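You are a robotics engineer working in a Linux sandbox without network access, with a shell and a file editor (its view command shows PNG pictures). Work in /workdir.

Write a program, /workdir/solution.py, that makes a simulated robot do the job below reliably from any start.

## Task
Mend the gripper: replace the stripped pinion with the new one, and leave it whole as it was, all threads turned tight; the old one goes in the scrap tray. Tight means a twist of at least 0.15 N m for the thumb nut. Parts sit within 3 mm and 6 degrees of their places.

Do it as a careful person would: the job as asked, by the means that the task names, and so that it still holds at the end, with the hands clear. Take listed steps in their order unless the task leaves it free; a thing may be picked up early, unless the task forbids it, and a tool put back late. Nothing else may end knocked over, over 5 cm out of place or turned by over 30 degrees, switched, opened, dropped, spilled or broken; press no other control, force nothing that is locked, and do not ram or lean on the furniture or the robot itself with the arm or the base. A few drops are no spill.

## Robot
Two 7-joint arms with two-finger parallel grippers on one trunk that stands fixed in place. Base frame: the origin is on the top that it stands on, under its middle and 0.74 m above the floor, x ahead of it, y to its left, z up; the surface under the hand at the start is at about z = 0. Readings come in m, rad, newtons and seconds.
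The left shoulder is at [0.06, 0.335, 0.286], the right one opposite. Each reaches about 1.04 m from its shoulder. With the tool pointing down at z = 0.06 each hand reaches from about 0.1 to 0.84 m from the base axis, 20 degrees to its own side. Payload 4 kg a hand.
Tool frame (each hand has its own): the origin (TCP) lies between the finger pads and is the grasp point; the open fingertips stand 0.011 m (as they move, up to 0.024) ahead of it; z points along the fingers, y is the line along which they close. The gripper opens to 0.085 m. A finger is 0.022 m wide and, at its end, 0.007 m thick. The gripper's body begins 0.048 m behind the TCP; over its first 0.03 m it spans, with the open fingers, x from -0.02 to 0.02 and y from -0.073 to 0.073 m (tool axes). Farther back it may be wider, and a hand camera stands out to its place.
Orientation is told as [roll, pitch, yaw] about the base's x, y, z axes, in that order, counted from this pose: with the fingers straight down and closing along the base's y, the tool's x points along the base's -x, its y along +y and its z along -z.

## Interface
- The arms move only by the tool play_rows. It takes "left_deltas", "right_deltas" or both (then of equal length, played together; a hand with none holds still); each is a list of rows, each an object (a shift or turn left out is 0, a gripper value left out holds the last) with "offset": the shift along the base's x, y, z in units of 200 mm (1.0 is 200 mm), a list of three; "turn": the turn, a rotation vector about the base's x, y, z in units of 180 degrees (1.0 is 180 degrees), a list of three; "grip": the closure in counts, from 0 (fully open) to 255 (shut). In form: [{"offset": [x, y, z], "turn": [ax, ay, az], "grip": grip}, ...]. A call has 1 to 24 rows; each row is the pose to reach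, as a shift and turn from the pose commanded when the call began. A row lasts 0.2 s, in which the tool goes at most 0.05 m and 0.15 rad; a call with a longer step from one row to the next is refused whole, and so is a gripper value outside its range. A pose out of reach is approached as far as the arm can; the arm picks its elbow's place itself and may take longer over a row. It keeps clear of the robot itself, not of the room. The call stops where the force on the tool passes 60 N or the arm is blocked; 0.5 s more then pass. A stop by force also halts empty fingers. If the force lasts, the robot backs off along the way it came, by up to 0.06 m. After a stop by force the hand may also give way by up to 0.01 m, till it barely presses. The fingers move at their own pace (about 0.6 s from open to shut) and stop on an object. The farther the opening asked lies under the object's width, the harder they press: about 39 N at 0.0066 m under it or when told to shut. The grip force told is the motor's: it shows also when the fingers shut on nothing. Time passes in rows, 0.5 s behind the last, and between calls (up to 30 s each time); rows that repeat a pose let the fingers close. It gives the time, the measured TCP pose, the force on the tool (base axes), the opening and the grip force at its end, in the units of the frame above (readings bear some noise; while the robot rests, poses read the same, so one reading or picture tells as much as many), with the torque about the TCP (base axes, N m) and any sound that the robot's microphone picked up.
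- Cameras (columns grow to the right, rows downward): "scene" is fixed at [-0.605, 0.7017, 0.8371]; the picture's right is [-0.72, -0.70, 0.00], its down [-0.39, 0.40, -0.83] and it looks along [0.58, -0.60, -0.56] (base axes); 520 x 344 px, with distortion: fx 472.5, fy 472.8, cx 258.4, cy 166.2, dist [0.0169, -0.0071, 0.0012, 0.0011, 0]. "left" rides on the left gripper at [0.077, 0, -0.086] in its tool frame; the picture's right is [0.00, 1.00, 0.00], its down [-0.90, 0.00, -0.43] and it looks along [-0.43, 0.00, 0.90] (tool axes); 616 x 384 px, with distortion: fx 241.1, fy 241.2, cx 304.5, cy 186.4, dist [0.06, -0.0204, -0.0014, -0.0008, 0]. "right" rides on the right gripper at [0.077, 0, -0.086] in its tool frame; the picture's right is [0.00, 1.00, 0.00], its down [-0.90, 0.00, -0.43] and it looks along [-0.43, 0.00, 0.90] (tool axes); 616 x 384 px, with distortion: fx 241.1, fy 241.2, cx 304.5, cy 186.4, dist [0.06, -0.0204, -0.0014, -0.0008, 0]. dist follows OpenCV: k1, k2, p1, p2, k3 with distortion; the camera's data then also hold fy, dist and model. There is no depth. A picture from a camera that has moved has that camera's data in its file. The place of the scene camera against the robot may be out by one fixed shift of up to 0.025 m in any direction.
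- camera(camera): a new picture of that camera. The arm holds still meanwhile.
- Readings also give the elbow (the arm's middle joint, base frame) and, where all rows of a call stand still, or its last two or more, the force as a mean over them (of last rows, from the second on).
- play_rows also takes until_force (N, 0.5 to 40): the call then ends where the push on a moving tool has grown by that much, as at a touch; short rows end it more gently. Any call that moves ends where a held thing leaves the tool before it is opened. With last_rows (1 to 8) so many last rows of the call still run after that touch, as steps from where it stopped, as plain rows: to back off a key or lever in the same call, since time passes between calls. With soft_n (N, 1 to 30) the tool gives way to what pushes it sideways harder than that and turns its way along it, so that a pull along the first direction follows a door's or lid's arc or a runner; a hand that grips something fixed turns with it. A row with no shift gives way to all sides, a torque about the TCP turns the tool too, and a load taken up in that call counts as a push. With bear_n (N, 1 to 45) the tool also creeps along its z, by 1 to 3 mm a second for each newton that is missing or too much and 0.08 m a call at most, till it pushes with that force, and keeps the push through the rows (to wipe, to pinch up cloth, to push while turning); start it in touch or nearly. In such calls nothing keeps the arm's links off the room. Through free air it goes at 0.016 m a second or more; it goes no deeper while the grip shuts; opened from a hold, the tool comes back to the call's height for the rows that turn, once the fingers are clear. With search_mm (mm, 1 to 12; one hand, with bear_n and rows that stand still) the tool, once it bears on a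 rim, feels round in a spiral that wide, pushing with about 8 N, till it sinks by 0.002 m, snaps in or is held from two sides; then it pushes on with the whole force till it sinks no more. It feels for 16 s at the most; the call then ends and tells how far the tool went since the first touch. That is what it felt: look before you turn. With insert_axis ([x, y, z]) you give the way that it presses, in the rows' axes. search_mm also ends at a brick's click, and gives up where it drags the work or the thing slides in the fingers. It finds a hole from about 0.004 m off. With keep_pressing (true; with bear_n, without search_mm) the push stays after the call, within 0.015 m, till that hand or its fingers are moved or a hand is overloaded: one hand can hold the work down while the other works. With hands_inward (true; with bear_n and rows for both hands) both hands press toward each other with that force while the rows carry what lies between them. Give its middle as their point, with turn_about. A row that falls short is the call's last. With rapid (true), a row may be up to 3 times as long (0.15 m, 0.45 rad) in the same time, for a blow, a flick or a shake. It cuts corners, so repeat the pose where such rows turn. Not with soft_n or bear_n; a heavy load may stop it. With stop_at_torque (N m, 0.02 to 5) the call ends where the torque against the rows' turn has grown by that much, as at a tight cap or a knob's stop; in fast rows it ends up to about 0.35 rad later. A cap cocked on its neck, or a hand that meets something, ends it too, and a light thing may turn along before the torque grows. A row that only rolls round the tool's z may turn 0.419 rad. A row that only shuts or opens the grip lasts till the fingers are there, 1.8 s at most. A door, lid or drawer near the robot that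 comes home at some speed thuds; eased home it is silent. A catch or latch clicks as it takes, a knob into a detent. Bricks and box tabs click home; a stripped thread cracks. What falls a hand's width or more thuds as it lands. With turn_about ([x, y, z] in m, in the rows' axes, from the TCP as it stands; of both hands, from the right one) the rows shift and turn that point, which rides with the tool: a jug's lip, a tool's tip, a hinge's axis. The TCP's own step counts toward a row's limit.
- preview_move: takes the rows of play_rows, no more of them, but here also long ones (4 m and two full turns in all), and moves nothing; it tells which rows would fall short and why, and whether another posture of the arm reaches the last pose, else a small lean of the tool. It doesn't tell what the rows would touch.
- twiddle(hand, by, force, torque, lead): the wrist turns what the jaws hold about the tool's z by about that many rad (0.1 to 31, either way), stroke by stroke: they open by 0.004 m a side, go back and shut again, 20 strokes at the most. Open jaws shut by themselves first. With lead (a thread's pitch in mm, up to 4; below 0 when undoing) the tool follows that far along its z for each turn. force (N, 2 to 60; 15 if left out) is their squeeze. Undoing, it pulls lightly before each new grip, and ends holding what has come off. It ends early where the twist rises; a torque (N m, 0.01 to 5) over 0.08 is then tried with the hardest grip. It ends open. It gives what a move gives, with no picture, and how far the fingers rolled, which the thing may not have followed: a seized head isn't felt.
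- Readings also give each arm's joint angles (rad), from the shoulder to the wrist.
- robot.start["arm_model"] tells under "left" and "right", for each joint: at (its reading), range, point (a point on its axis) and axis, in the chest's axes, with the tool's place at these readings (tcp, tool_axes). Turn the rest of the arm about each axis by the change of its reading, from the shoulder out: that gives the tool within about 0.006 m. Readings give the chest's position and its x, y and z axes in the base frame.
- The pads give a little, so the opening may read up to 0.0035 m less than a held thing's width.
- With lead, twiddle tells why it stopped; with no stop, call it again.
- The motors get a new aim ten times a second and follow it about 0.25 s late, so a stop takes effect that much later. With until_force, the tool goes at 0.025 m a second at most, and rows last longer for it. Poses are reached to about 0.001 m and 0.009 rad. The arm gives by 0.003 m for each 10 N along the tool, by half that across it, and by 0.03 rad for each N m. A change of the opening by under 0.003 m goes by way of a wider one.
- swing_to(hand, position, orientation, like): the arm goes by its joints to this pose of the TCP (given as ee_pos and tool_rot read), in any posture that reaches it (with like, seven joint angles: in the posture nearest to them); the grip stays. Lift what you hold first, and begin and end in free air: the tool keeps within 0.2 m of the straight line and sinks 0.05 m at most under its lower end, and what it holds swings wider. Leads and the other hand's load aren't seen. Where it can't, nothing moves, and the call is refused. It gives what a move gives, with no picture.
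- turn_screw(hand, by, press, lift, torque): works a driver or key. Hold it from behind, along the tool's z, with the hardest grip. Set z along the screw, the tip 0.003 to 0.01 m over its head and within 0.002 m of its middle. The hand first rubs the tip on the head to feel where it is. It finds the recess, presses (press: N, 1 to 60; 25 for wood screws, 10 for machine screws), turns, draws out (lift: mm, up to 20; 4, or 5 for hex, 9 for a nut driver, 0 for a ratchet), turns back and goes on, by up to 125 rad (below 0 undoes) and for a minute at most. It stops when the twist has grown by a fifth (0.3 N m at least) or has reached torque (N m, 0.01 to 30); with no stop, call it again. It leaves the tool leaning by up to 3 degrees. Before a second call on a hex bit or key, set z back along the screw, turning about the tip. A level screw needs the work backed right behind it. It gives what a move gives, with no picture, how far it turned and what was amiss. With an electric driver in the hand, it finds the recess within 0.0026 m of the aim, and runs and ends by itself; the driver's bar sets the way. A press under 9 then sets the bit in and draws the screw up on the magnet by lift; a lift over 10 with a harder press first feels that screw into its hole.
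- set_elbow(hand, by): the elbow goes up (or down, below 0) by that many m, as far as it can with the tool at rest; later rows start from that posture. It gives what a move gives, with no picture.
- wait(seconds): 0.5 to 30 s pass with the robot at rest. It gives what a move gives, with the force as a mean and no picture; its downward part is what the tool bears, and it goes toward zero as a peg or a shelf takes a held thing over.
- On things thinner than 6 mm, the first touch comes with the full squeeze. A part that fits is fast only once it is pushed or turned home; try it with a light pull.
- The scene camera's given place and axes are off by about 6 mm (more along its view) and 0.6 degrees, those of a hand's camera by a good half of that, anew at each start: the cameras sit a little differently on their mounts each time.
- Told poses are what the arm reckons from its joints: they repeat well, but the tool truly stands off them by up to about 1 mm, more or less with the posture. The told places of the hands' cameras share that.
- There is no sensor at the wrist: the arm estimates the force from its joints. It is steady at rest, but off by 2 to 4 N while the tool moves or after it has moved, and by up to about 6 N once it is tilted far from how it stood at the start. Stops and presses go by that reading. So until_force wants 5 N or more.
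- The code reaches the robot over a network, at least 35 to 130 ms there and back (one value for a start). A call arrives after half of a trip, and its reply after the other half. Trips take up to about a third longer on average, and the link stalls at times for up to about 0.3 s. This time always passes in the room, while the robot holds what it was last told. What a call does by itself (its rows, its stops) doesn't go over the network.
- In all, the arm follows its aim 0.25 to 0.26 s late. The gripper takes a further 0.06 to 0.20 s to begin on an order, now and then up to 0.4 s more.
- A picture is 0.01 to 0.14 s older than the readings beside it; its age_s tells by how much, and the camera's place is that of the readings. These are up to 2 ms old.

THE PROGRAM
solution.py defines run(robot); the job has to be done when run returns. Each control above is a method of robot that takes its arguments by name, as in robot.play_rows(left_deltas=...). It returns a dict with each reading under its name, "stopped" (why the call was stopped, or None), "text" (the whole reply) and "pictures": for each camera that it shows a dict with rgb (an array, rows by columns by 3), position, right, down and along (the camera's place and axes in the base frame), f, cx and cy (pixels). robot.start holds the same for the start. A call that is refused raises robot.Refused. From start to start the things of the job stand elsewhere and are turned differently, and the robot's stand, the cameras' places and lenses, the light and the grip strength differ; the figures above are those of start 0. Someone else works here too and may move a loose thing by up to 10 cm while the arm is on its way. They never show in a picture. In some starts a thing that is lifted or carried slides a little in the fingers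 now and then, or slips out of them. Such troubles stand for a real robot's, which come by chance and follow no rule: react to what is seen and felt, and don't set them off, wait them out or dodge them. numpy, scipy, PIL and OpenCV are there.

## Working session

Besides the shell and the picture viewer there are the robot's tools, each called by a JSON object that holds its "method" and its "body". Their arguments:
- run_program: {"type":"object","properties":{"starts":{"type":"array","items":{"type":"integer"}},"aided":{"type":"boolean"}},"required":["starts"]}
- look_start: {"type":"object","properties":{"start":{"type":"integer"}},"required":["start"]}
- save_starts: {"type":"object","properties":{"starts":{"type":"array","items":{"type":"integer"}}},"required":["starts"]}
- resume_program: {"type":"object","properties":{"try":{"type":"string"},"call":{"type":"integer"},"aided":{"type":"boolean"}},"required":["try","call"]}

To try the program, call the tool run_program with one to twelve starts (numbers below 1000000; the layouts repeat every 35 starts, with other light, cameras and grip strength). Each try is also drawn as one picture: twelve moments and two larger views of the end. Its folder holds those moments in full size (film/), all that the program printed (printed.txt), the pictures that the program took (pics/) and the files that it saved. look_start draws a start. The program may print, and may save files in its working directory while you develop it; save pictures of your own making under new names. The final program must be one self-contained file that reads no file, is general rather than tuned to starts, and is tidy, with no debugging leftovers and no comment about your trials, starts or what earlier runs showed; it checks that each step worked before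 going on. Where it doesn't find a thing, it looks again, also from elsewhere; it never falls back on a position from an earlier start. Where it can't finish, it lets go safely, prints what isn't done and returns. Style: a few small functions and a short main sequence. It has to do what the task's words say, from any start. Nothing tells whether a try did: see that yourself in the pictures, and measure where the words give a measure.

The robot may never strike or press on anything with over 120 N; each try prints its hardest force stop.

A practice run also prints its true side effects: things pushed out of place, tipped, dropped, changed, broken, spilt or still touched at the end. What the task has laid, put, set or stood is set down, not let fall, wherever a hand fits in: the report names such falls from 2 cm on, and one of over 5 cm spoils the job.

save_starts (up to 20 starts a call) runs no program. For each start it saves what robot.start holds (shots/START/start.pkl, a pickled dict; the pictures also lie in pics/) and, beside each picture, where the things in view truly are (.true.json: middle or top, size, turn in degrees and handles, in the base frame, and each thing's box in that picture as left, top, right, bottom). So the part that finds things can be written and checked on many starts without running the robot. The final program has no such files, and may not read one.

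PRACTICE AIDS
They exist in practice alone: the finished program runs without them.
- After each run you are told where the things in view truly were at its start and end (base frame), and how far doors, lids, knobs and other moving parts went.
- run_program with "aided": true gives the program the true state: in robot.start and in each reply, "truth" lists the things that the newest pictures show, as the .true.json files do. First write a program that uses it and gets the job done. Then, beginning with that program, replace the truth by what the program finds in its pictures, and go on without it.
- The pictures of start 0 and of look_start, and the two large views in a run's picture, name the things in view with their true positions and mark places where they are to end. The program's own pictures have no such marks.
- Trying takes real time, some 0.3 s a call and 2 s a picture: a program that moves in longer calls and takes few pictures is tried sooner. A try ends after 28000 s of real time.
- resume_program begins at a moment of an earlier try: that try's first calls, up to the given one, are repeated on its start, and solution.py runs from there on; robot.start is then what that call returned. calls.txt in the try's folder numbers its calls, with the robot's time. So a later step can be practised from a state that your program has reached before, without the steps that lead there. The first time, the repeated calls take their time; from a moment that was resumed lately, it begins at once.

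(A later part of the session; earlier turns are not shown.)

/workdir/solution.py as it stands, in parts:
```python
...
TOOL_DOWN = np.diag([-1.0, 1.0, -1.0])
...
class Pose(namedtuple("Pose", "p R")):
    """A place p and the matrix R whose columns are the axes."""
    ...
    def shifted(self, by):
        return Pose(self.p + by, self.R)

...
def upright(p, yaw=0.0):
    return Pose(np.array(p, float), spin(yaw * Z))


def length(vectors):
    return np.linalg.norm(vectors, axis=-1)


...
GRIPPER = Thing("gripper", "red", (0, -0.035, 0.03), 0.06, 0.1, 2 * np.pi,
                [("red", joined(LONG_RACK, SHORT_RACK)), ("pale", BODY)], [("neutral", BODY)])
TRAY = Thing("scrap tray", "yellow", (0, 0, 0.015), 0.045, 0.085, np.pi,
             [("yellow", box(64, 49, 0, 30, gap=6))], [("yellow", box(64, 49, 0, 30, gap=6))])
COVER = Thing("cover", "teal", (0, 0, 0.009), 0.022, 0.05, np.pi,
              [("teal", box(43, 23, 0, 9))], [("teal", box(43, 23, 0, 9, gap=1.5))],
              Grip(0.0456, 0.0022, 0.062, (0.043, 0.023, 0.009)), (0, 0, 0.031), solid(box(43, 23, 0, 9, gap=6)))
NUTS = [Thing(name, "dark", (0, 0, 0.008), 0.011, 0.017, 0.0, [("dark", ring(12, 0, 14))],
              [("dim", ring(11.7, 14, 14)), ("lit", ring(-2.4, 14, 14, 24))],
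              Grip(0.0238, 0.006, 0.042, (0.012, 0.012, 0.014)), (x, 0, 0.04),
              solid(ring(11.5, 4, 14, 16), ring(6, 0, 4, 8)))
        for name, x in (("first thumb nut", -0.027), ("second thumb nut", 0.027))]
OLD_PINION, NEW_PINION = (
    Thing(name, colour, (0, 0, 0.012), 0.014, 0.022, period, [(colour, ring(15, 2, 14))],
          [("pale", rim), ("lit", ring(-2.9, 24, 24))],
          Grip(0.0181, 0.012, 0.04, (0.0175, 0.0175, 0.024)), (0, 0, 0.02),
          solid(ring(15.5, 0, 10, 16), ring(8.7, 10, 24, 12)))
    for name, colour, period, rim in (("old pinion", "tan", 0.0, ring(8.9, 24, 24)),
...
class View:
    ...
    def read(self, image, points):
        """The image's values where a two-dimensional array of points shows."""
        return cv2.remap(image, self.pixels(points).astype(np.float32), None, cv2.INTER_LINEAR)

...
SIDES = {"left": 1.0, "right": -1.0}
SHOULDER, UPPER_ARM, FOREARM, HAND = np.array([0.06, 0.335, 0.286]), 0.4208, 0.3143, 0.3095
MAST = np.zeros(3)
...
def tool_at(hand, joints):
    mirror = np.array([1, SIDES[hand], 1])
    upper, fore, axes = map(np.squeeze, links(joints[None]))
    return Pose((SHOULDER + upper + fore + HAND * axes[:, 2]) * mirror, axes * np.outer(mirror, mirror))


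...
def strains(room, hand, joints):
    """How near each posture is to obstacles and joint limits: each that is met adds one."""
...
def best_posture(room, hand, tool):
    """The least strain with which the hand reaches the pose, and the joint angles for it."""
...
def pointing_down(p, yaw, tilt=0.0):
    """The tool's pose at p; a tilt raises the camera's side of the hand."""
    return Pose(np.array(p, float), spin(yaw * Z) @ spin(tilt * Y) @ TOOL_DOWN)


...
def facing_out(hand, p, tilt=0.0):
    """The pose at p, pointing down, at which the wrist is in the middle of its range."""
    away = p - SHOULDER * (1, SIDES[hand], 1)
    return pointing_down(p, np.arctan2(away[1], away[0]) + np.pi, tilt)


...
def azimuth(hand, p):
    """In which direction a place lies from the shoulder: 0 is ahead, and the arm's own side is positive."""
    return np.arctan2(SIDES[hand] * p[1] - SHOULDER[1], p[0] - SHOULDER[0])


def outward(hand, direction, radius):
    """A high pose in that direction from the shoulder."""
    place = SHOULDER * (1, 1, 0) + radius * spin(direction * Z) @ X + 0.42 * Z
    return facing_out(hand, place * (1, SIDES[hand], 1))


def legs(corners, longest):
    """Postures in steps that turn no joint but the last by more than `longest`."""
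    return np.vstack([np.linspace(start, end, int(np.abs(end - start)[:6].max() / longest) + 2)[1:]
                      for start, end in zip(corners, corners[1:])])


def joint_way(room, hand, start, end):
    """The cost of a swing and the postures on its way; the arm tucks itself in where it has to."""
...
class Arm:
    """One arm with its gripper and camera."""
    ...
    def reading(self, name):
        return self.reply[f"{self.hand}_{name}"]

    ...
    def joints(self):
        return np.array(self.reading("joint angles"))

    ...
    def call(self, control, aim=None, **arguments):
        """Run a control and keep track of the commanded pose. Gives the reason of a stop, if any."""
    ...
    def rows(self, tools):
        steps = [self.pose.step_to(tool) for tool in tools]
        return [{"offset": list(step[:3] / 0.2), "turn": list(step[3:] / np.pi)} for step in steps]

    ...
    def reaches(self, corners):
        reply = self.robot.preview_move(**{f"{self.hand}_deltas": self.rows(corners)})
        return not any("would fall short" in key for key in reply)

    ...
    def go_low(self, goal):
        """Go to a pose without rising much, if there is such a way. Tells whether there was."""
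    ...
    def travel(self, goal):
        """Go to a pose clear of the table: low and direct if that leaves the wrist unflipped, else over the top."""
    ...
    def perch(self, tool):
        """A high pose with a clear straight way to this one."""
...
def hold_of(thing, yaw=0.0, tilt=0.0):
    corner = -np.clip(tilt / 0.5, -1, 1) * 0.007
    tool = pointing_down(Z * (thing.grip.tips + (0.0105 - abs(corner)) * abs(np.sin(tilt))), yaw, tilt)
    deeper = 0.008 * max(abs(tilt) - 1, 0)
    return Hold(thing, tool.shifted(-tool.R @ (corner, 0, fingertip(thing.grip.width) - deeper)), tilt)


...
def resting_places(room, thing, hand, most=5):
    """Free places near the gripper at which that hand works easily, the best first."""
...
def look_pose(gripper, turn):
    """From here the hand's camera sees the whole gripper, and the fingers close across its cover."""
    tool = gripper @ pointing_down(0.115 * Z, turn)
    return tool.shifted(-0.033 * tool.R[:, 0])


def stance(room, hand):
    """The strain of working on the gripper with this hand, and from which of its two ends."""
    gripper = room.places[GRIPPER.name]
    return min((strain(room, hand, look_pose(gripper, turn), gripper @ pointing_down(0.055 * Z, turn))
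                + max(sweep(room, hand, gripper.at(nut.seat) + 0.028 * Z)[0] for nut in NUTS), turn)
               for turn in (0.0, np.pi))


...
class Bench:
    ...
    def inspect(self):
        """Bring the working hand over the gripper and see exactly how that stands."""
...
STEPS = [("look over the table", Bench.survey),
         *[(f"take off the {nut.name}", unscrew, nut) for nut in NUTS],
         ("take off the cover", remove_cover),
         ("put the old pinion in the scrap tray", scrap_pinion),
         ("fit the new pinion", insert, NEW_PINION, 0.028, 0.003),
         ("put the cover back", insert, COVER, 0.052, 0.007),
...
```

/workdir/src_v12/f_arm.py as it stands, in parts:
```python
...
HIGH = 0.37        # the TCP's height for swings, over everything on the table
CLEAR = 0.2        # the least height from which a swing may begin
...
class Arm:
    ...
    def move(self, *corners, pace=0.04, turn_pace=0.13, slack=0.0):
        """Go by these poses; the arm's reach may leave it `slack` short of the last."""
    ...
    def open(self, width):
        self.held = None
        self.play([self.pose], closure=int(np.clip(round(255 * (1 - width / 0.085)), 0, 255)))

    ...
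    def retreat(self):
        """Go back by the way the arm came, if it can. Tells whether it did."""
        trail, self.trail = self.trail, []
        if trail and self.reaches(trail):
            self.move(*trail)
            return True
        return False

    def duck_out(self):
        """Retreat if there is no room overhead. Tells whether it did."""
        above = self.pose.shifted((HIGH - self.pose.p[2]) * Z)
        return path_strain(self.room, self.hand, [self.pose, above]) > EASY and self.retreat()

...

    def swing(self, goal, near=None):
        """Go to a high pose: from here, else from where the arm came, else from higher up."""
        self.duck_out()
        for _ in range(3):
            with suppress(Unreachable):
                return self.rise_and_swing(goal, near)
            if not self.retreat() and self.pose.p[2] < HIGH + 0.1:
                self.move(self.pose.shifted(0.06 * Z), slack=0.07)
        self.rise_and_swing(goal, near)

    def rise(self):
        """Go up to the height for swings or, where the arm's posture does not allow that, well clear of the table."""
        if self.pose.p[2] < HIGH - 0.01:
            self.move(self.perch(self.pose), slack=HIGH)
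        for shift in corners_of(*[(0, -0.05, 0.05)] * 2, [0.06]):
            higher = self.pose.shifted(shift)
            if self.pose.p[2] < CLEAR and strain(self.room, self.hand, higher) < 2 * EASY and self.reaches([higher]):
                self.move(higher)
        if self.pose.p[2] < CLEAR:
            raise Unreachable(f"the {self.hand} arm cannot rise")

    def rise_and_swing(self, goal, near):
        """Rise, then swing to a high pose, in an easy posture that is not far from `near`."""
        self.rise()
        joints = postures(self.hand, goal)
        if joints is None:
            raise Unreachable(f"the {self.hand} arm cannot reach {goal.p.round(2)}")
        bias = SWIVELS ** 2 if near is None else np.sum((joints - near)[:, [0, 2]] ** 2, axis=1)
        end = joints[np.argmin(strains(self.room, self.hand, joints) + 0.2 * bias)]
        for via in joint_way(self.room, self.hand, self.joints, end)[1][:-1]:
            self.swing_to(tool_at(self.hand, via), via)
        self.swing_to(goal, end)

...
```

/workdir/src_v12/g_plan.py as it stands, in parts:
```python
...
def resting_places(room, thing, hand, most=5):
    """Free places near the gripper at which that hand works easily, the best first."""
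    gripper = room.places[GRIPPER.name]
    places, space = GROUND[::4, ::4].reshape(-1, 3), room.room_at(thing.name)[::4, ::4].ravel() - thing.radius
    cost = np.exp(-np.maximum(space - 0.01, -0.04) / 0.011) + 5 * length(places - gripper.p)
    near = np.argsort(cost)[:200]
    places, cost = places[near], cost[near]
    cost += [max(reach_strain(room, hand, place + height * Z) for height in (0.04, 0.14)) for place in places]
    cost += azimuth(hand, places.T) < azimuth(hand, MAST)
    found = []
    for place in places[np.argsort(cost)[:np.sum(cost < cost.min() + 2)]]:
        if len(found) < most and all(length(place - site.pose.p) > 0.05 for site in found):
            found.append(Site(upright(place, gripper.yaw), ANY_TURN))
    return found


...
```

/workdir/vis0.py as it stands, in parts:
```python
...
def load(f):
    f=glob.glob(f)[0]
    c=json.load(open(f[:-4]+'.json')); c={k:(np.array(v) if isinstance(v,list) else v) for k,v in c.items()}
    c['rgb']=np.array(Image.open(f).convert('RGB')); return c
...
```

View /workdir/runs/067_start1097/film.png

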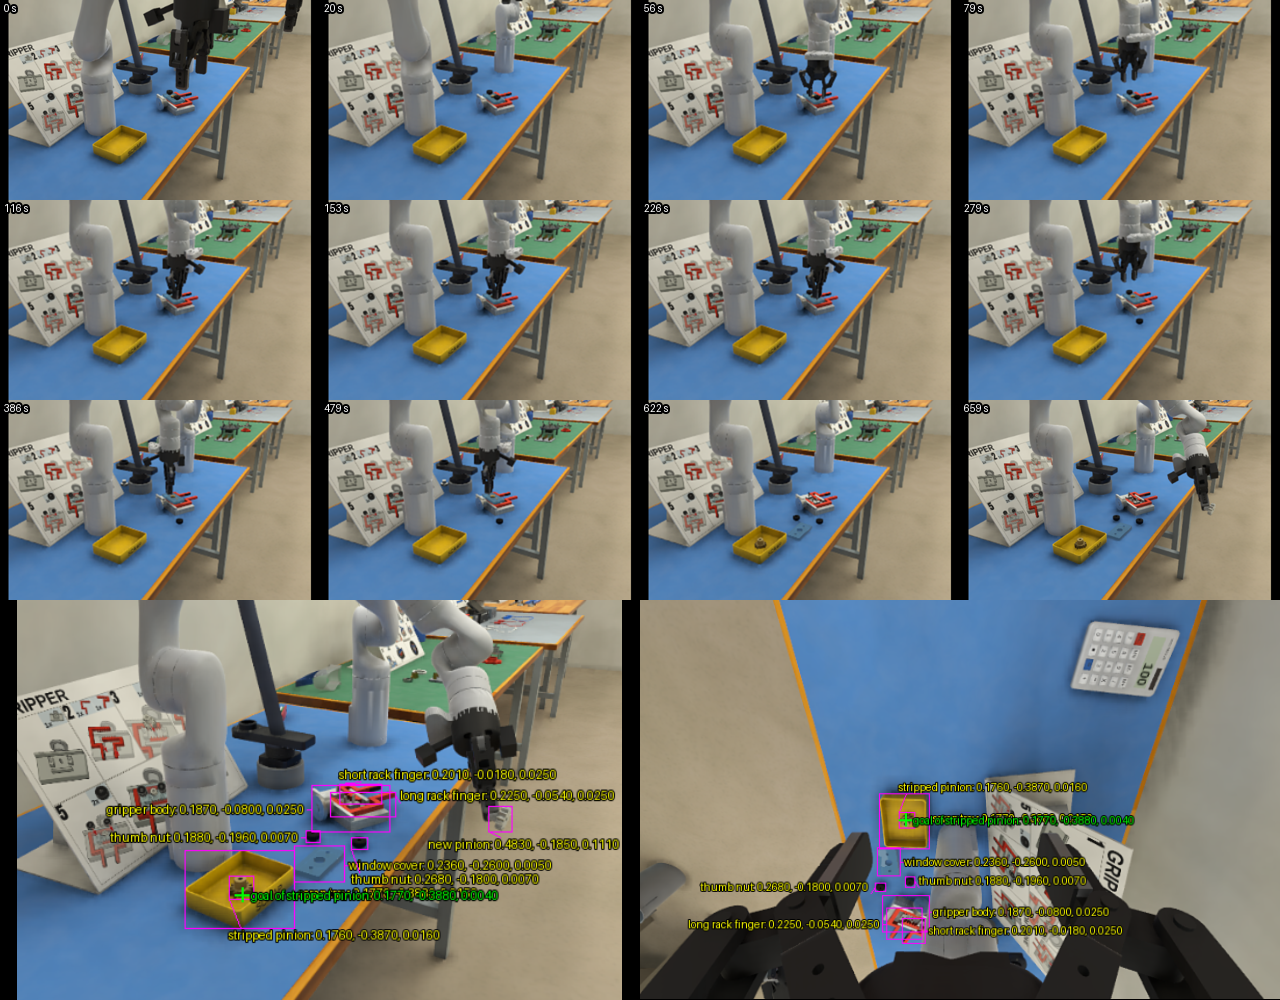

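```bash
cd /workdir; for s in 1097 1115; do echo == $s; tail -95 runs/067_start$s/calls.txt | awk '{printf "%s:%s:%s ", $1,$2,substr($4,1,4)}'; echo; python3 - <<E
import json,glob,re
fs=sorted(glob.glob('runs/067_start$s/pics/*.json'), key=lambda f:int(re.findall(r'(\d+)_\w+\.json',f)[0]))
for f in fs[-14:]:
    j=json.load(open(f)); print(f.split('/')[-1], {k:j[k] for k in ('position','along','right') if k in j})
E
done
```

```text
== 1097
248:495.5:came 249:496.7:play 250:498.4:prev 251:500.0:play 252:500.9:play 253:503.2:play 254:504.2:play 255:505.4:play 256:505.6:prev 257:507.2:play 258:507.3:came 259:508.6:play 260:508.8:prev 261:509.6:play 262:509.7:came 263:510.6:play 264:513.1:play 265:514.8:play 266:516.4:play 267:518.1:prev 268:520.5:play 269:521.5:play 270:523.7:play 271:524.7:play 272:525.9:play 273:526.0:prev 274:528.6:play 275:528.7:came 276:530.0:play 277:530.2:prev 278:531.0:play 279:531.1:came 280:532.0:play 281:534.0:play 282:535.2:play 283:537.2:play 284:542.6:prev 285:545.0:play 286:545.8:play 287:548.0:play 288:549.0:play 289:550.2:play 290:551.6:play 291:551.7:prev 292:554.1:play 293:554.2:came 294:555.5:play 295:555.5:came 296:556.7:play 297:558.7:play 298:559.9:play 299:561.3:play 300:561.4:prev 301:565.3:play 302:565.4:came 303:565.6:prev 304:566.4:play 305:567.3:play 306:569.8:play 307:570.8:play 308:572.0:play 309:572.1:came 310:572.2:prev 311:576.2:play 312:576.4:came 313:581.4:play 314:582.0:prev 315:587.1:play 316:587.2:came 317:588.5:play 318:588.6:came 319:589.8:play 320:591.8:play 321:593.0:play 322:594.2:play 323:594.6:prev 324:599.3:play 325:599.5:prev 326:604.5:play 327:609.9:play 328:614.2:swin 329:615.3:play 330:616.4:play 331:617.4:play 332:620.5:play 333:623.4:play 334:626.3:play 335:629.3:play 336:632.3:play 337:635.3:play 338:638.3:play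 339:645.2:play 340:650.0:play 341:654.8:play 342:659.4:play 
196_left.json {'position': [0.2274, -0.0972, 0.2004], 'along': [-0.3658, 0.228, -0.9024], 'right': [-0.5233, -0.8522, -0.0033]}
201_left.json {'position': [0.2327, -0.0998, 0.1853], 'along': [-0.3663, 0.2283, -0.902], 'right': [-0.523, -0.8523, -0.0033]}
290_left.json {'position': [0.232, -0.0994, 0.1727], 'along': [-0.3668, 0.2253, -0.9026], 'right': [-0.5195, -0.8545, -0.0021]}
301_left.json {'position': [0.2277, -0.0956, 0.201], 'along': [-0.3679, 0.2205, -0.9033], 'right': [-0.5212, -0.8535, 0.0039]}
305_left.json {'position': [0.2561, -0.1138, 0.1796], 'along': [-0.3693, 0.2247, -0.9017], 'right': [-0.5221, -0.8529, 0.0013]}
318_left.json {'position': [0.2274, -0.0958, 0.2016], 'along': [-0.3702, 0.2224, -0.9019], 'right': [-0.5175, -0.8558, 0.0013]}
323_left.json {'position': [0.2552, -0.1138, 0.1803], 'along': [-0.3718, 0.2256, -0.9005], 'right': [-0.5178, -0.8556, -0.0006]}
337_left.json {'position': [0.2403, 0.0449, 0.217], 'along': [0.1738, 0.0937, -0.9804], 'right': [-0.4817, 0.8763, -0.0016]}
339_left.json {'position': [0.2321, 0.0402, 0.1834], 'along': [0.1729, 0.0949, -0.9804], 'right': [-0.4832, 0.8755, -0.0004]}
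347_left.json {'position': [0.1366, -0.4169, 0.2027], 'along': [0.171, 0.0975, -0.9804], 'right': [-0.4964, 0.8681, -0.0003]}
354_left.json {'position': [0.1452, -0.4046, 0.2015], 'along': [0.1657, 0.096, -0.9815], 'right': [-0.4959, 0.8684, 0.0013]}
357_left.json {'position': [0.2265, -0.0957, 0.2014], 'along': [-0.3661, 0.2193, -0.9044], 'right': [-0.5153, -0.857, 0.0007]}
361_left.json {'position': [-0.1544, 0.1145, 0.1872], 'along': [0.2611, -0.4554, -0.8511], 'right': [-0.8681, -0.4963, -0.0009]}
363_left.json {'position': [-0.1467, 0.0837, 0.1686], 'along': [0.3162, -0.4191, -0.8511], 'right': [-0.798, -0.6026, 0.0004]}
== 1115
618:1086.3:play 619:1091.5:play 620:1092.9:play 621:1093.7:play 622:1095.4:play 623:1096.2:play 624:1097.2:play 625:1102.5:play 626:1103.5:play 627:1104.2:play 628:1106.0:play 629:1106.8:play 630:1108.1:play 631:1112.4:play 632:1113.4:play 633:1114.2:play 634:1115.3:play 635:1116.1:play 636:1117.3:play 637:1118.9:play 638:1119.9:play 639:1120.6:play 640:1121.6:play 641:1121.7:prev 642:1123.1:play 643:1123.1:came 644:1124.4:play 645:1124.5:prev 646:1126.1:play 647:1126.2:came 648:1127.2:play 649:1127.3:came 650:1128.3:play 651:1130.1:play 652:1131.3:play 653:1132.5:play 654:1133.6:play 655:1133.7:prev 656:1135.1:play 657:1135.2:came 658:1136.5:play 659:1136.6:prev 660:1138.1:play 661:1138.2:came 662:1138.7:prev 663:1140.1:play 664:1140.2:came 665:1144.5:play 666:1144.6:prev 667:1148.4:play 668:1148.5:came 669:1149.5:play 670:1149.6:came 671:1150.7:play 672:1152.6:play 673:1153.6:play 674:1155.0:play 675:1155.0:prev 676:1156.4:play 677:1157.2:play 678:1159.5:play 679:1160.5:play 680:1161.7:play 681:1165.2:play 682:1165.3:prev 683:1165.5:prev 684:1165.6:prev 685:1165.7:prev 686:1165.8:prev 687:1165.8:prev 688:1165.9:prev 689:1168.2:play 690:1168.4:prev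 691:1168.5:prev 692:1168.5:prev 693:1168.7:prev 694:1168.7:prev 695:1168.8:prev 696:1171.3:play 697:1172.9:play 698:1173.7:play 699:1174.6:play 700:1175.4:play 701:1176.5:play 702:1177.3:play 703:1178.2:play 704:1179.2:play 705:1180.1:play 706:1180.9:play 707:1182.0:play 708:1182.8:play 709:1183.7:play 710:1184.7:play 711:1185.6:play 712:1186.4:play 
578_right.json {'position': [0.0338, 0.1965, 0.2015], 'along': [0.1539, -0.4017, -0.9027], 'right': [0.9365, 0.3506, 0.0036]}
582_right.json {'position': [0.1528, 0.1517, 0.1962], 'along': [-0.0734, -0.4216, -0.9038], 'right': [0.9861, -0.1665, -0.0024]}
584_right.json {'position': [0.1517, 0.1514, 0.1608], 'along': [-0.0716, -0.4234, -0.9031], 'right': [0.9865, -0.164, -0.0012]}
592_right.json {'position': [-0.0105, 0.0968, 0.176], 'along': [0.3859, 0.1905, -0.9026], 'right': [-0.4351, 0.9004, 0.0039]}
670_right.json {'position': [0.0337, 0.1958, 0.2014], 'along': [0.1512, -0.4025, -0.9029], 'right': [0.9363, 0.3512, 0.0002]}
674_right.json {'position': [0.0346, 0.2035, 0.1861], 'along': [0.1319, -0.4095, -0.9028], 'right': [0.9517, 0.3071, -0.0003]}
704_right.json {'position': [0.0367, 0.1975, 0.2024], 'along': [0.1304, -0.404, -0.9054], 'right': [0.9517, 0.3071, -0.0]}
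708_right.json {'position': [-0.0948, 0.2547, 0.1949], 'along': [0.3263, -0.2883, -0.9002], 'right': [0.662, 0.7494, -0.0]}
710_right.json {'position': [-0.0943, 0.2544, 0.1605], 'along': [0.3249, -0.2879, -0.9009], 'right': [0.6632, 0.7485, -0.0001]}
718_right.json {'position': [0.036, 0.196, 0.2015], 'along': [0.1388, -0.4045, -0.904], 'right': [0.9479, 0.3185, 0.003]}
722_right.json {'position': [-0.0931, 0.254, 0.1954], 'along': [0.323, -0.2859, -0.9021], 'right': [0.6634, 0.7483, 0.0004]}
725_right.json {'position': [0.0367, 0.1962, 0.2021], 'along': [0.1382, -0.4027, -0.9048], 'right': [0.9474, 0.32, 0.0024]}
729_right.json {'position': [-0.153, 0.2024, 0.1411], 'along': [0.77, 0.2541, -0.5852], 'right': [-0.3133, 0.9497, 0.0]}
731_right.json {'position': [-0.1365, 0.2082, 0.1102], 'along': [0.7701, 0.2537, -0.5853], 'right': [-0.3121, 0.9501, 0.0012]}
```

```bash
cd /workdir && python3 - <<'E'
import pickle,base64
Ds={}
for k,f in (('left','061_start1062'),('right','064_start1080')):
    D=pickle.load(open(f'/workdir/runs/{f}/D.pkl','rb')); D.pop('shots'); Ds[k]=D
open('/workdir/x15h.py','w').write("\nimport base64\n_D = pickle.loads(base64.b64decode(%r))\n" % base64.b64encode(pickle.dumps(Ds)) + '''
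_st = Arm.swing_to
def swing_to(self, goal, like):
    log('   swing_to', self.hand, goal.p.round(3), 'tilt', round(np.pi - goal.tilt, 2), 'like', np.round(like, 2), 'from', self.joints.round(2), 'strain', strains(self.room, self.hand, legs([self.joints, np.array(like)], 0.1)).max().round(2))
    return _st(self, goal, like)
Arm.swing_to = swing_to
def base(bench):
    hand = 'left' if bench.arms['left'].pose.p[1] < 0 else 'right'
    D, room, r = _D[hand], bench.room, np.radians
    room.free = np.unpackbits(D['free'])[:room.free.size].reshape(room.free.shape) > 0
    room.leaflet, room.wall = Pose(*D['leaflet']), D['wall']
    bench.fitted.clear(); bench.fitter = hand; bench.parked.add('right' if hand == 'left' else 'left')
    if hand == 'right':
        bench.places.update({GRIPPER.name: upright((0.050, 0.1555, 0), r(109)), TRAY.name: upright((0.018, -0.143, 0), r(111)), NUTS[1].name: upright((-0.037, 0.236, 0))})
        bench.fitted.update([COVER.name, NEW_PINION.name, NUTS[0].name])
    else:
        bench.places.update({GRIPPER.name: upright((0.1905, -0.0745, 0), r(149)), TRAY.name: upright((0.177, -0.388, 0), r(87)),
            COVER.name: upright((0.236, -0.26, 0), r(89)), NUTS[0].name: upright((0.268, -0.18, 0)), NUTS[1].name: upright((0.188, -0.196, 0))})
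        bench.arms['left'].held = hold_of(NEW_PINION, 0, 0.0)
    _, bench.end = stance(room, hand); bench.first_yaw = bench.places[GRIPPER.name].yaw
    arm = bench.arms[hand]
    log('state', hand, arm.pose.p, 'z', arm.pose.R[:, 2].round(2), 'x', arm.pose.R[:, 0].round(2), 'q', arm.joints, 'elbow', arm.reading('elbow'), 'strain', strains(room, hand, arm.joints[None]), 'best', best_posture(room, hand, arm.pose))
    return arm
''')
open('/workdir/x15.py','w').write('''
def setup(bench):
    arm = base(bench)
    goal = look_pose(bench.places[GRIPPER.name], bench.end)
    log('direct preview', arm.reaches([goal]))
    try: arm.travel(goal)
    except Setback as e:
        log('failed', e)
        log('go_low', arm.go_low(goal))
STEPS[:] = [("setup", setup)]
''')
E
cat src/[a-z]_*.py x15h.py x15.py > solution.py; python3 -m py_compile solution.py
```

```text
(no output)
```

{"method": "resume_program", "body": {"try": "067_start1097", "call": 328}}

```text
start 1097: the program ran to its end; ended at 617 s after 7 calls; force stops 0; side effects: gr pinion is still touched; picture: runs/068_start1097/film.png
truly, at the start (base frame, m): gripper body middle [0.189, -0.079, 0.025], turned 147.0 degrees; short rack finger middle [0.205, -0.017, 0.025], turned 147.0 degrees; long rack finger middle [0.227, -0.054, 0.025], turned 147.0 degrees; new pinion middle [-0.094, 0.016, 0.012], turned -53.0 degrees; window cover middle [0.192, -0.073, 0.036], turned 147.0 degrees; thumb nut middle [0.215, -0.088, 0.047], turned 147.0 degrees; thumb nut middle [0.169, -0.059, 0.047], turned 147.0 degrees; stripped pinion middle [0.192, -0.073, 0.032], turned 147.0 degrees; scrap tray top [0.177, -0.388, 0.004], turned 87.0 degrees; scrap tray middle [0.177, -0.388, 0.015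], turned 87.0 degrees
truly, at the end (base frame, m): gripper body middle [0.187, -0.08, 0.025], turned 149.0 degrees; short rack finger middle [0.201, -0.018, 0.025], turned 149.0 degrees; long rack finger middle [0.225, -0.054, 0.025], turned 149.0 degrees; window cover middle [0.236, -0.26, 0.005], turned 89.0 degrees; thumb nut middle [0.268, -0.18, 0.007], turned -9.0 degrees; thumb nut middle [0.188, -0.196, 0.007], turned -8.0 degrees; stripped pinion middle [0.176, -0.387, 0.016], turned 90.0 degrees; scrap tray top [0.177, -0.388, 0.004], turned 87.0 degrees
The gripper is mended.
t 616.8 cpu 2
```

```bash
cd /workdir; cut -c1-250 runs/068_start1097/log.txt
```

```text
==== setup t=0 cpu=1 fitter=None
state left [ 0.4641 -0.1674  0.4033] z [ 0.39 -0.75 -0.54] x [-0.92 -0.33 -0.21] q [ 1.532  0.342  1.045  1.761  1.745 -0.646  0.086] elbow [0.074, 0.1839, 0.68] strain [0.01991465] best (np.float64(0.09961398290134357), array([-0.01322455,  0.408523
        0.25019069,  1.50797245]))
  preview short ["row 1 (row 1: the arm would meet the robot's body; short by 0.011 m and 0.052 rad; another posture of the arm reaches the last pose)"]
direct preview False
   swing_to left [ 0.518 -0.141  0.474] tilt 1.11 like [ 1.42  0.28  0.52  1.58  0.87  0.44 -0.34] from [ 1.53  0.34  1.04  1.76  1.74 -0.65  0.09] strain 0.02
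  REFUSED swing_to it found no way there; nothing moved
  #2 t615.7 play_ l  p[0.4639, -0.1684, 0.4643] r[-0.983, -0.218, 0.342] w0.018 g36 F[1.2, 0.0, -0.7] Mz0.1 q [ 2.  -0.7 -0.2] e0.69 
   swing_to left [ 0.526 -0.156  0.549] tilt 1.26 like [ 1.46  0.26  0.56  1.51  1.    0.4  -0.48] from [ 1.6   0.3   1.12  1.61  2.   -0.72 -0.19] strain 0.02
  REFUSED swing_to it found no way there; nothing moved
  #3 t616.8 play_ l  p[0.4638, -0.168, 0.5234] r[-0.985, -0.217, 0.34] w0.018 g36 F[2.5, 0.7, 0.2] Mz-0.05 q [ 2.1 -0.8 -0.4] e0.69 
   swing_to left [ 0.528 -0.173  0.618] tilt 1.39 like [ 1.47  0.25  0.59  1.43  1.07  0.34 -0.58] from [ 1.62  0.28  1.18  1.44  2.14 -0.84 -0.39] strain 0.02
  REFUSED swing_to it found no way there; nothing moved
   swing_to left [ 0.528 -0.173  0.618] tilt 1.39 like [ 1.47  0.25  0.59  1.43  1.07  0.34 -0.58] from [ 1.62  0.28  1.18  1.44  2.14 -0.84 -0.39] strain 0.02
  REFUSED swing_to it found no way there; nothing moved
failed swing_to was refused: it found no way there; nothing moved
go_low False
end 616.8 cpu 1.610792871
```

```bash
cd /workdir && python3 - <<'E'
p='src/f_arm.py'; s=open(p).read()
old=s[s.index('    def swing(self, goal, near=None):'):s.index('    def rise(self):')]
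new='''    def swing(self, goal, near=None):
        """Go to a high pose: from here, else from where the arm came, from the open front or from higher up."""
        self.duck_out()
        for _ in range(3):
            with suppress(Unreachable):
                return self.rise_and_swing(goal, near)
            if not (self.retreat() or self.come_out()) and self.pose.p[2] < HIGH + 0.1:
                self.move(self.pose.shifted(0.06 * Z), slack=0.07)
        self.rise_and_swing(goal, near)

    def come_out(self):
        """Go forward from between the mast and an arm's base, if there is a way. Tells whether it did."""
        x, y, _ = self.pose.p
        fronts = [facing_out(self.hand, np.array([0.2, np.sign(y) * 0.13, height])) for height in (HIGH, CLEAR)]
        out = x < 0.1 and abs(y) < SHOULDER[1] and any(map(self.go_low, fronts))
        self.trail = []
        return out

'''
s=s.replace(old,new)
old='''            self.swing_to(tool_at(self.hand, via), via)
'''
new='''            with suppress(Unreachable):
                self.swing_to(tool_at(self.hand, via), via)
'''
assert old in s; s=s.replace(old,new); open(p,'w').write(s)
p='src/g_plan.py'; s=open(p).read()
old='''    cost += azimuth(hand, places.T) < azimuth(hand, MAST)
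'''
new='''    cost += azimuth(hand, places.T) < azimuth(hand, MAST)
    cost += np.exp((0.145 - length(places - SHOULDER * (1, -SIDES[hand], 0))) / 0.008)
'''
assert old in s; open(p,'w').write(s.replace(old,new))
E
cat src/[a-z]_*.py x15h.py x15.py > solution.py; python3 -m py_compile solution.py
```

```text
(no output)
```

{"method": "resume_program", "body": {"try": "067_start1097", "call": 328}}

```text
start 1097: the program ran to its end; ended at 617 s after 11 calls; force stops 0; side effects: gr pinion is still touched; picture: runs/069_start1097/film.png
truly, at the start (base frame, m): gripper body middle [0.189, -0.079, 0.025], turned 147.0 degrees; short rack finger middle [0.205, -0.017, 0.025], turned 147.0 degrees; long rack finger middle [0.227, -0.054, 0.025], turned 147.0 degrees; new pinion middle [-0.094, 0.016, 0.012], turned -53.0 degrees; window cover middle [0.192, -0.073, 0.036], turned 147.0 degrees; thumb nut middle [0.215, -0.088, 0.047], turned 147.0 degrees; thumb nut middle [0.169, -0.059, 0.047], turned 147.0 degrees; stripped pinion middle [0.192, -0.073, 0.032], turned 147.0 degrees; scrap tray top [0.177, -0.388, 0.004], turned 87.0 degrees; scrap tray middle [0.177, -0.388, 0.015], turned 87.0 degrees
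truly, at the end (base frame, m): gripper body middle [0.187, -0.08, 0.025], turned 149.0 degrees; short rack finger middle [0.201, -0.018, 0.025], turned 149.0 degrees; long rack finger middle [0.225, -0.054, 0.025], turned 149.0 degrees; new pinion middle [0.483, -0.185, 0.511], turned -102.0 degrees; window cover middle [0.236, -0.26, 0.005], turned 89.0 degrees; thumb nut middle [0.268, -0.18, 0.007], turned -9.0 degrees; thumb nut middle [0.188, -0.196, 0.007], turned -8.0 degrees; stripped pinion middle [0.176, -0.387, 0.016], turned 90.0 degrees; scrap tray top [0.177, -0.388, 0.004], turned 87.0 degrees
The gripper is mended.
t 617.0 cpu 1
```

```bash
cd /workdir; cut -c1-250 runs/069_start1097/log.txt
cat > x16.py <<'E'

_st = Arm.swing_to
def swing_to(self, goal, like):
    log('   swing_to', self.hand, goal.p.round(3), 'tilt', round(np.pi - goal.tilt, 2), 'like', np.round(like, 2), 'from', self.joints.round(2), 'strain', strains(self.room, self.hand, legs([self.joints, np.array(like)], 0.1)).max().round(2))
    return _st(self, goal, like)
Arm.swing_to = swing_to
def pocket(bench):
    arm = bench.inspect()
    log('rest', [s.pose.p.round(3) for s in resting_places(bench.room, NUTS[0], arm.hand)])
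    log('go', arm.go_low(pointing_down((-0.066, 0.228, 0.095), 0.32, -0.5)))
    arm.trail = []
    try: arm.travel(pointing_down((-0.037, 0.236, 0.11), -0.75))
    except Setback as e: log('failed', e)
    try: bench.inspect()
    except Setback as e: log('failed', e)
STEPS[1:] = [("pocket", pocket)]
E
cat src/[a-z]_*.py x16.py > solution.py; python3 -m py_compile solution.py
```

```text
==== setup t=0 cpu=0 fitter=None
state left [ 0.4641 -0.1674  0.4033] z [ 0.39 -0.75 -0.54] x [-0.92 -0.33 -0.21] q [ 1.532  0.342  1.045  1.761  1.745 -0.646  0.086] elbow [0.074, 0.1839, 0.68] strain [0.01991465] best (np.float64(0.09961398290134357), array([-0.01322455,  0.408523
        0.25019069,  1.50797245]))
  preview short ["row 1 (row 1: the arm would meet the robot's body; short by 0.011 m and 0.052 rad; another posture of the arm reaches the last pose)"]
direct preview False
   swing_to left [ 0.518 -0.141  0.474] tilt 1.11 like [ 1.42  0.28  0.52  1.58  0.87  0.44 -0.34] from [ 1.53  0.34  1.04  1.76  1.74 -0.65  0.09] strain 0.02
  REFUSED swing_to it found no way there; nothing moved
   swing_to left [ 0.162 -0.058  0.37 ] tilt 0.0 like [ 1.32  0.22  0.    1.41  0.    1.52 -0.77] from [ 1.53  0.34  1.04  1.76  1.74 -0.65  0.09] strain 0.03
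  REFUSED swing_to it found no way there; nothing moved
  #2 t615.8 play_ l  p[0.4642, -0.1681, 0.4639] r[-0.984, -0.216, 0.34] w0.018 g36 F[-0.1, -0.5, -0.8] Mz0.31 q [ 2.  -0.7 -0.2] e0.69 
   swing_to left [ 0.526 -0.156  0.548] tilt 1.26 like [ 1.45  0.26  0.56  1.51  1.    0.4  -0.48] from [ 1.59  0.3   1.12  1.61  1.99 -0.72 -0.19] strain 0.02
  REFUSED swing_to it found no way there; nothing moved
   swing_to left [ 0.162 -0.058  0.37 ] tilt 0.0 like [ 1.32  0.22  0.    1.41  0.    1.52 -0.77] from [ 1.59  0.3   1.12  1.61  1.99 -0.72 -0.19] strain 0.03
  REFUSED swing_to it found no way there; nothing moved
  #3 t617.0 play_ l  p[0.4635, -0.168, 0.5233] r[-0.984, -0.216, 0.34] w0.018 g36 F[1.1, 0.9, -0.2] Mz0.08 q [ 2.1 -0.8 -0.4] e0.69 
   swing_to left [ 0.528 -0.173  0.618] tilt 1.39 like [ 1.47  0.25  0.59  1.43  1.07  0.34 -0.58] from [ 1.62  0.28  1.18  1.45  2.14 -0.84 -0.39] strain 0.02
  REFUSED swing_to it found no way there; nothing moved
   swing_to left [ 0.162 -0.058  0.37 ] tilt 0.0 like [ 1.32  0.22  0.    1.41  0.    1.52 -0.77] from [ 1.62  0.28  1.18  1.45  2.14 -0.84 -0.39] strain 0.03
  REFUSED swing_to it found no way there; nothing moved
   swing_to left [ 0.528 -0.173  0.618] tilt 1.39 like [ 1.47  0.25  0.59  1.43  1.07  0.34 -0.58] from [ 1.62  0.28  1.18  1.45  2.14 -0.84 -0.39] strain 0.02
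  REFUSED swing_to it found no way there; nothing moved
   swing_to left [ 0.162 -0.058  0.37 ] tilt 0.0 like [ 1.32  0.22  0.    1.41  0.    1.52 -0.77] from [ 1.62  0.28  1.18  1.45  2.14 -0.84 -0.39] strain 0.03
  REFUSED swing_to it found no way there; nothing moved
failed swing_to was refused: it found no way there; nothing moved
go_low False
end 617.0 cpu 1.397519274
```

{"method": "run_program", "body": {"starts": [1115], "aided": true}}

```text
start 1115: the program ran to its end; ended at 61 s after 28 calls; force stops 0; side effects: none; picture: runs/070_start1115/film.png
truly, at the start (base frame, m): gripper body middle [0.046, 0.155, 0.025], turned 107.0 degrees; short rack finger middle [0.099, 0.191, 0.025], turned 107.0 degrees; long rack finger middle [0.091, 0.148, 0.025], turned 107.0 degrees; new pinion middle [-0.091, 0.082, 0.012], turned -5.0 degrees; window cover middle [0.052, 0.157, 0.036], turned 107.0 degrees; thumb nut middle [0.06, 0.131, 0.047], turned 107.0 degrees; thumb nut middle [0.044, 0.183, 0.047], turned 107.0 degrees; stripped pinion middle [0.052, 0.157, 0.032], turned 107.0 degrees; scrap tray top [0.018, -0.143, 0.004], turned 111.0 degrees
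truly, at the end (base frame, m): gripper body middle [0.046, 0.155, 0.025], turned 107.0 degrees; short rack finger middle [0.099, 0.191, 0.025], turned 107.0 degrees; long rack finger middle [0.091, 0.148, 0.025], turned 107.0 degrees; new pinion middle [-0.091, 0.082, 0.012], turned -5.0 degrees; window cover middle [0.052, 0.157, 0.036], turned 107.0 degrees; thumb nut middle [0.06, 0.131, 0.047], turned 107.0 degrees; thumb nut middle [0.044, 0.183, 0.047], turned 107.0 degrees; stripped pinion middle [0.052, 0.157, 0.032], turned 107.0 degrees; scrap tray top [0.018, -0.143, 0.004], turned 111.0 degrees; scrap tray middle [0.018, -0.143, 0.015], turned 111.0 degrees; leaflet middle [-0.278, 0.053, 0.133], turned 107.0 degrees
The gripper is mended.
t 60.6 cpu 14
```

```bash
cd /workdir; awk '/==== pocket/,0' runs/070_start1115/log.txt | grep -v " pic " | cut -c1-230
```

```text
==== pocket t=23.9 cpu=12 fitter=right
   swing_to left [0.266 0.294 0.421] tilt 0.09 like [ 0.28 -0.21  0.14  1.68 -0.05  1.72 -0.69] from [ 1.22 -0.28  0.21  1.73 -0.07  1.76 -1.03] strain 0.09
  #15 t38.2 swing l  p[0.2662, 0.295, 0.4217] r[0.028, -0.087, -2.606] w0.0851 g0 F[1.1, 0.6, -0.9] Mz0.03 q [-0.   1.7 -0.7] e0.70 
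   swing_to left [0.246 0.493 0.421] tilt 0.04 like [-0.66 -0.15  0.07  1.63 -0.02  1.69 -0.34] from [ 0.26 -0.22  0.14  1.68 -0.04  1.73 -0.66] strain 0.07
  #16 t41.2 swing l  p[0.2468, 0.4938, 0.4217] r[0.028, -0.037, -2.073] w0.0851 g0 F[-0.2, -0.8, -1.1] Mz-0.11 q [-0.   1.7 -0.3] e0.70 
   swing_to left [0.052 0.615 0.42 ] tilt 0.0 like [-1.6  -0.08  0.    1.57  0.    1.65  0.  ] from [-0.62 -0.14  0.12  1.62 -0.02  1.69 -0.33] strain 0.05
  #17 t44.4 swing l  p[0.0514, 0.6148, 0.4201] r[0.005, -0.002, -1.543] w0.0851 g0 F[1.9, 0.5, -0.7] Mz0.12 q [0.  1.6 0. ] e0.71 
   swing_to right [0.142 0.127 0.37 ] tilt 0.0 like [ 0.91  0.47 -0.84  1.19  0.34  1.63  0.19] from [ 1.22 -0.28  0.21  1.73 -0.07  1.76 -1.03] strain 0.08
  #18 t48.9 swing r  p[0.1423, 0.1272, 0.37] r[0.0, -0.002, -1.279] w0.0851 g0 F[0.3, 0.1, -0.5] Mz0.2 q [0.3 1.6 0.2] e0.66 
  #20 t51.1 play_ r  p[0.0618, 0.1267, 0.115] r[0.0, -0.002, -1.281] w0.0851 g0 F[-0.4, -0.3, -0.5] Mz0.24 q [ 0.5  0.9 -0.2] e0.61 
     spot gripper [0.0529 0.1582 0.    ] -> [0.0525 0.1573 0.    ] 106.4
rest [array([0.14, 0.06, 0.  ]), array([-0.036,  0.204,  0.   ]), array([-0.084,  0.188,  0.   ]), array([ 0.124, -0.068,  0.   ]), array([-0.1  ,  0.236,  0.   ])]
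  #23 t56.3 play_ r  p[-0.066, 0.2283, 0.0947] r[-0.005, -0.503, 0.325] w0.0851 g0 F[-1.0, -0.1, 0.9] Mz0.1 q [1.1 1.4 0.8] e0.51 
go True
  #25 t59.0 play_ r  p[-0.0381, 0.2355, 0.1098] r[0.007, -0.009, -0.721] w0.0851 g0 F[-1.0, 0.6, -1.4] Mz0.17 q [0.7 1.2 0.2] e0.54 
  #27 t60.6 play_ r  p[0.0615, 0.1251, 0.1144] r[0.009, -0.007, -1.265] w0.0851 g0 F[-1.6, 0.5, -0.7] Mz0.17 q [ 0.5  0.9 -0.2] e0.61 
     spot gripper [0.0525 0.1573 0.    ] -> [0.0528 0.1571 0.    ] 106.4
end 60.6 cpu 14.16888234
```

```bash
cd /workdir && cat > x17.py <<'E'

def setup(bench):
    arm = base(bench); R = arm.robot
    def sw(tag, goal, like=None):
        angles = Rotation.from_matrix(goal.R @ TOOL_DOWN).as_euler("xyz")
        try:
            arm.call("swing_to", goal, hand=arm.hand, position=list(goal.p), orientation=list(angles), **({} if like is None else dict(like=list(like))))
            log(tag, 'OK', arm.joints); return True
        except Setback as e: log(tag, 'no'); return False
    goal = arm.perch(look_pose(bench.places[GRIPPER.name], bench.end))
    for yaw in np.arange(6) * np.pi / 3:
        r = R.preview_move(left_deltas=arm.rows([pointing_down(arm.pose.p, yaw)]))
        log('rows to down', round(yaw, 2), r['text'][:200])
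    for p in arm.pose.p, np.array([0.35, 0.2, 0.42]):
        for yaw in np.arange(3) * 2.1:
            r = R.preview_move(left_deltas=arm.rows([pointing_down(p, yaw)]))
            log('rows to', p, round(yaw, 2), r['text'][:200])
    home = outward('left', 0.0, 0.28)
    here = facing_out('left', arm.pose.p)
    for tag, g, like in [('goal, no like', goal, None), ('here down like', here, best_posture(bench.room, 'left', here)[1]), ('home like', home, best_posture(bench.room, 'left', home)[1]),
                         ('here down no like', here, None), ('home no like', home, None), ('tiny', arm.pose.shifted(0.02 * Z), arm.joints)]:
        if sw(tag, g, like):
            sw('then goal', goal, best_posture(bench.room, 'left', goal)[1]); break
STEPS[:] = [("setup", setup)]
E
cat src/[a-z]_*.py x15h.py x17.py > solution.py; python3 -m py_compile solution.py
```

```text
(no output)
```

{"method": "resume_program", "body": {"try": "067_start1097", "call": 328}}

```text
start 1097: the program ran to its end; ended at 625 s after 14 calls; force stops 0; side effects: gr pinion is still touched; picture: runs/071_start1097/film.png
truly, at the start (base frame, m): gripper body middle [0.189, -0.079, 0.025], turned 147.0 degrees; short rack finger middle [0.205, -0.017, 0.025], turned 147.0 degrees; long rack finger middle [0.227, -0.054, 0.025], turned 147.0 degrees; new pinion middle [-0.094, 0.016, 0.012], turned -53.0 degrees; window cover middle [0.192, -0.073, 0.036], turned 147.0 degrees; thumb nut middle [0.215, -0.088, 0.047], turned 147.0 degrees; thumb nut middle [0.169, -0.059, 0.047], turned 147.0 degrees; stripped pinion middle [0.192, -0.073, 0.032], turned 147.0 degrees; scrap tray top [0.177, -0.388, 0.004], turned 87.0 degrees; scrap tray middle [0.177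, -0.388, 0.015], turned 87.0 degrees
truly, at the end (base frame, m): gripper body middle [0.187, -0.08, 0.025], turned 149.0 degrees; short rack finger middle [0.201, -0.018, 0.025], turned 149.0 degrees; long rack finger middle [0.225, -0.054, 0.025], turned 149.0 degrees; new pinion middle [0.155, -0.054, 0.343], turned -32.0 degrees; window cover middle [0.236, -0.26, 0.005], turned 89.0 degrees; thumb nut middle [0.268, -0.18, 0.007], turned -9.0 degrees; thumb nut middle [0.188, -0.196, 0.007], turned -8.0 degrees; stripped pinion middle [0.176, -0.387, 0.016], turned 90.0 degrees; scrap tray top [0.177, -0.388, 0.004], turned 87.0 degrees
The gripper is mended.
t 625.2 cpu 1
```

```bash
cd /workdir; grep -v "preview short" runs/071_start1097/log.txt | cut -c1-250
```

```text
==== setup t=0 cpu=0 fitter=None
state left [ 0.4641 -0.1674  0.4033] z [ 0.39 -0.75 -0.54] x [-0.92 -0.33 -0.21] q [ 1.532  0.342  1.045  1.761  1.745 -0.646  0.086] elbow [0.074, 0.1839, 0.68] strain [0.01991465] best (np.float64(0.09961398290134357), array([-0.01322455,  0.408523
        0.25019069,  1.50797245]))
rows to down 0.0 left hand would fall short: row 1 (row 1: joint 6 at its end (1 is at the shoulder); short by 0.0 m and 0.14 rad; no clear posture reaches the last pose from here; it does with the tool turned by [-0.
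rows to down 1.05 left hand would fall short: row 1 (row 1: joint 6 at its end (1 is at the shoulder); short by 0.0 m and 0.175 rad; no clear posture reaches the last pose from here; it does with the tool turned by [-0
rows to down 2.09 left hand would fall short: row 1 (row 1: joint 6 at its end (1 is at the shoulder); short by 0.0 m and 0.279 rad; no clear posture reaches the last pose from here; it does with the tool turned by [-0
rows to down 3.14 left hand would fall short: row 1 (row 1: joint 7 at its end (1 is at the shoulder); short by 0.0 m and 0.733 rad; no clear posture reaches the last pose from here; it does with the tool turned by [0.
rows to down 4.19 left hand would fall short: row 1 (row 1: joint 4, 6 at its end (1 is at the shoulder); short by 0.001 m and 0.559 rad; no clear posture reaches the last pose from here; it does with the tool turned b
rows to down 5.24 left hand would fall short: row 1 (row 1: joint 4, 6 at its end (1 is at the shoulder); short by 0.001 m and 0.262 rad; no clear posture reaches the last pose from here; it does with the tool turned b
rows to [ 0.4641 -0.1674  0.4033] 0.0 left hand would fall short: row 1 (row 1: joint 6 at its end (1 is at the shoulder); short by 0.0 m and 0.14 rad; no clear posture reaches the last pose from here; it does with the tool turned by [-0.
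rows to [ 0.4641 -0.1674  0.4033] 2.1 left hand would fall short: row 1 (row 1: joint 6 at its end (1 is at the shoulder); short by 0.0 m and 0.279 rad; no clear posture reaches the last pose from here; it does with the tool turned by [-0
rows to [ 0.4641 -0.1674  0.4033] 4.2 left hand would fall short: row 1 (row 1: joint 4, 6 at its end (1 is at the shoulder); short by 0.001 m and 0.541 rad; no clear posture reaches the last pose from here; it does with the tool turned b
rows to [0.35 0.2  0.42] 0.0 every row is in reach
rows to [0.35 0.2  0.42] 2.1 every row is in reach
rows to [0.35 0.2  0.42] 4.2 every row is in reach
  #13 t625.2 swing l  p[0.1624, -0.0578, 0.3694] r[0.002, 0.0, 2.601] w0.018 g36 F[1.5, 0.1, -1.0] Mz-0.06 q [ 3.1 -1.5  2.5] e0.70 
goal, no like OK [ 1.635  0.209  0.421  1.435  3.054 -1.515  2.464]
  REFUSED swing_to it found no way there; nothing moved
then goal no
end 625.2 cpu 0.548833046
```

```bash
cd /workdir && cat > x17.py <<'E'

def setup(bench):
    arm = base(bench); R = arm.robot
    def sw(like):
        try:
            arm.swing_to(tool_at(arm.hand, np.array(like)), np.array(like)); log('    OK', arm.joints); return True
        except Setback as e: return False
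    goal = arm.perch(look_pose(bench.places[GRIPPER.name], bench.end))
    end = best_posture(bench.room, 'left', goal)[1]
    q0 = arm.joints
    for q in np.linspace(q0, end, 9):
        t = tool_at('left', q); log('line', q.round(2), t.p.round(3))
    for _ in range(8):
        q = arm.joints
        if q[5] > 0.3 and abs(q[4]) < 1.6: break
        for share in 0.5, 0.35, 0.25, 0.15, 0.08:
            if sw(q + share * (end - q)): break
        else:
            log('no share'); break
    else: log('loops')
    q = arm.joints
    if q[5] < 0:
        for like in np.r_[q[:5], 0.5, q[6]], np.r_[q[:4], q[4] - 0.9, q[5], q[6]], np.r_[q[0] - 0.6, q[1:]]:
            sw(like)
    for via in joint_way(bench.room, 'left', arm.joints, end)[1]: sw(via)
STEPS[:] = [("setup", setup)]
E
cat src/[a-z]_*.py x15h.py x17.py > solution.py; python3 -m py_compile solution.py
```

```text
(no output)
```

{"method": "resume_program", "body": {"try": "067_start1097", "call": 328}}

```text
start 1097: the program ran to its end; ended at 626 s after 12 calls; force stops 0; side effects: gr pinion is still touched; picture: runs/072_start1097/film.png
truly, at the start (base frame, m): gripper body middle [0.189, -0.079, 0.025], turned 147.0 degrees; short rack finger middle [0.205, -0.017, 0.025], turned 147.0 degrees; long rack finger middle [0.227, -0.054, 0.025], turned 147.0 degrees; new pinion middle [-0.094, 0.016, 0.012], turned -53.0 degrees; window cover middle [0.192, -0.073, 0.036], turned 147.0 degrees; thumb nut middle [0.215, -0.088, 0.047], turned 147.0 degrees; thumb nut middle [0.169, -0.059, 0.047], turned 147.0 degrees; stripped pinion middle [0.192, -0.073, 0.032], turned 147.0 degrees; scrap tray top [0.177, -0.388, 0.004], turned 87.0 degrees; scrap tray middle [0.177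, -0.388, 0.015], turned 87.0 degrees
truly, at the end (base frame, m): gripper body middle [0.187, -0.08, 0.025], turned 149.0 degrees; short rack finger middle [0.201, -0.018, 0.025], turned 149.0 degrees; long rack finger middle [0.225, -0.054, 0.025], turned 149.0 degrees; new pinion middle [0.154, -0.053, 0.344], turned -31.0 degrees; window cover middle [0.236, -0.26, 0.005], turned 89.0 degrees; thumb nut middle [0.268, -0.18, 0.007], turned -9.0 degrees; thumb nut middle [0.188, -0.196, 0.007], turned -8.0 degrees; stripped pinion middle [0.176, -0.387, 0.016], turned 90.0 degrees; scrap tray top [0.177, -0.388, 0.004], turned 87.0 degrees
The gripper is mended.
t 625.6 cpu 1
```

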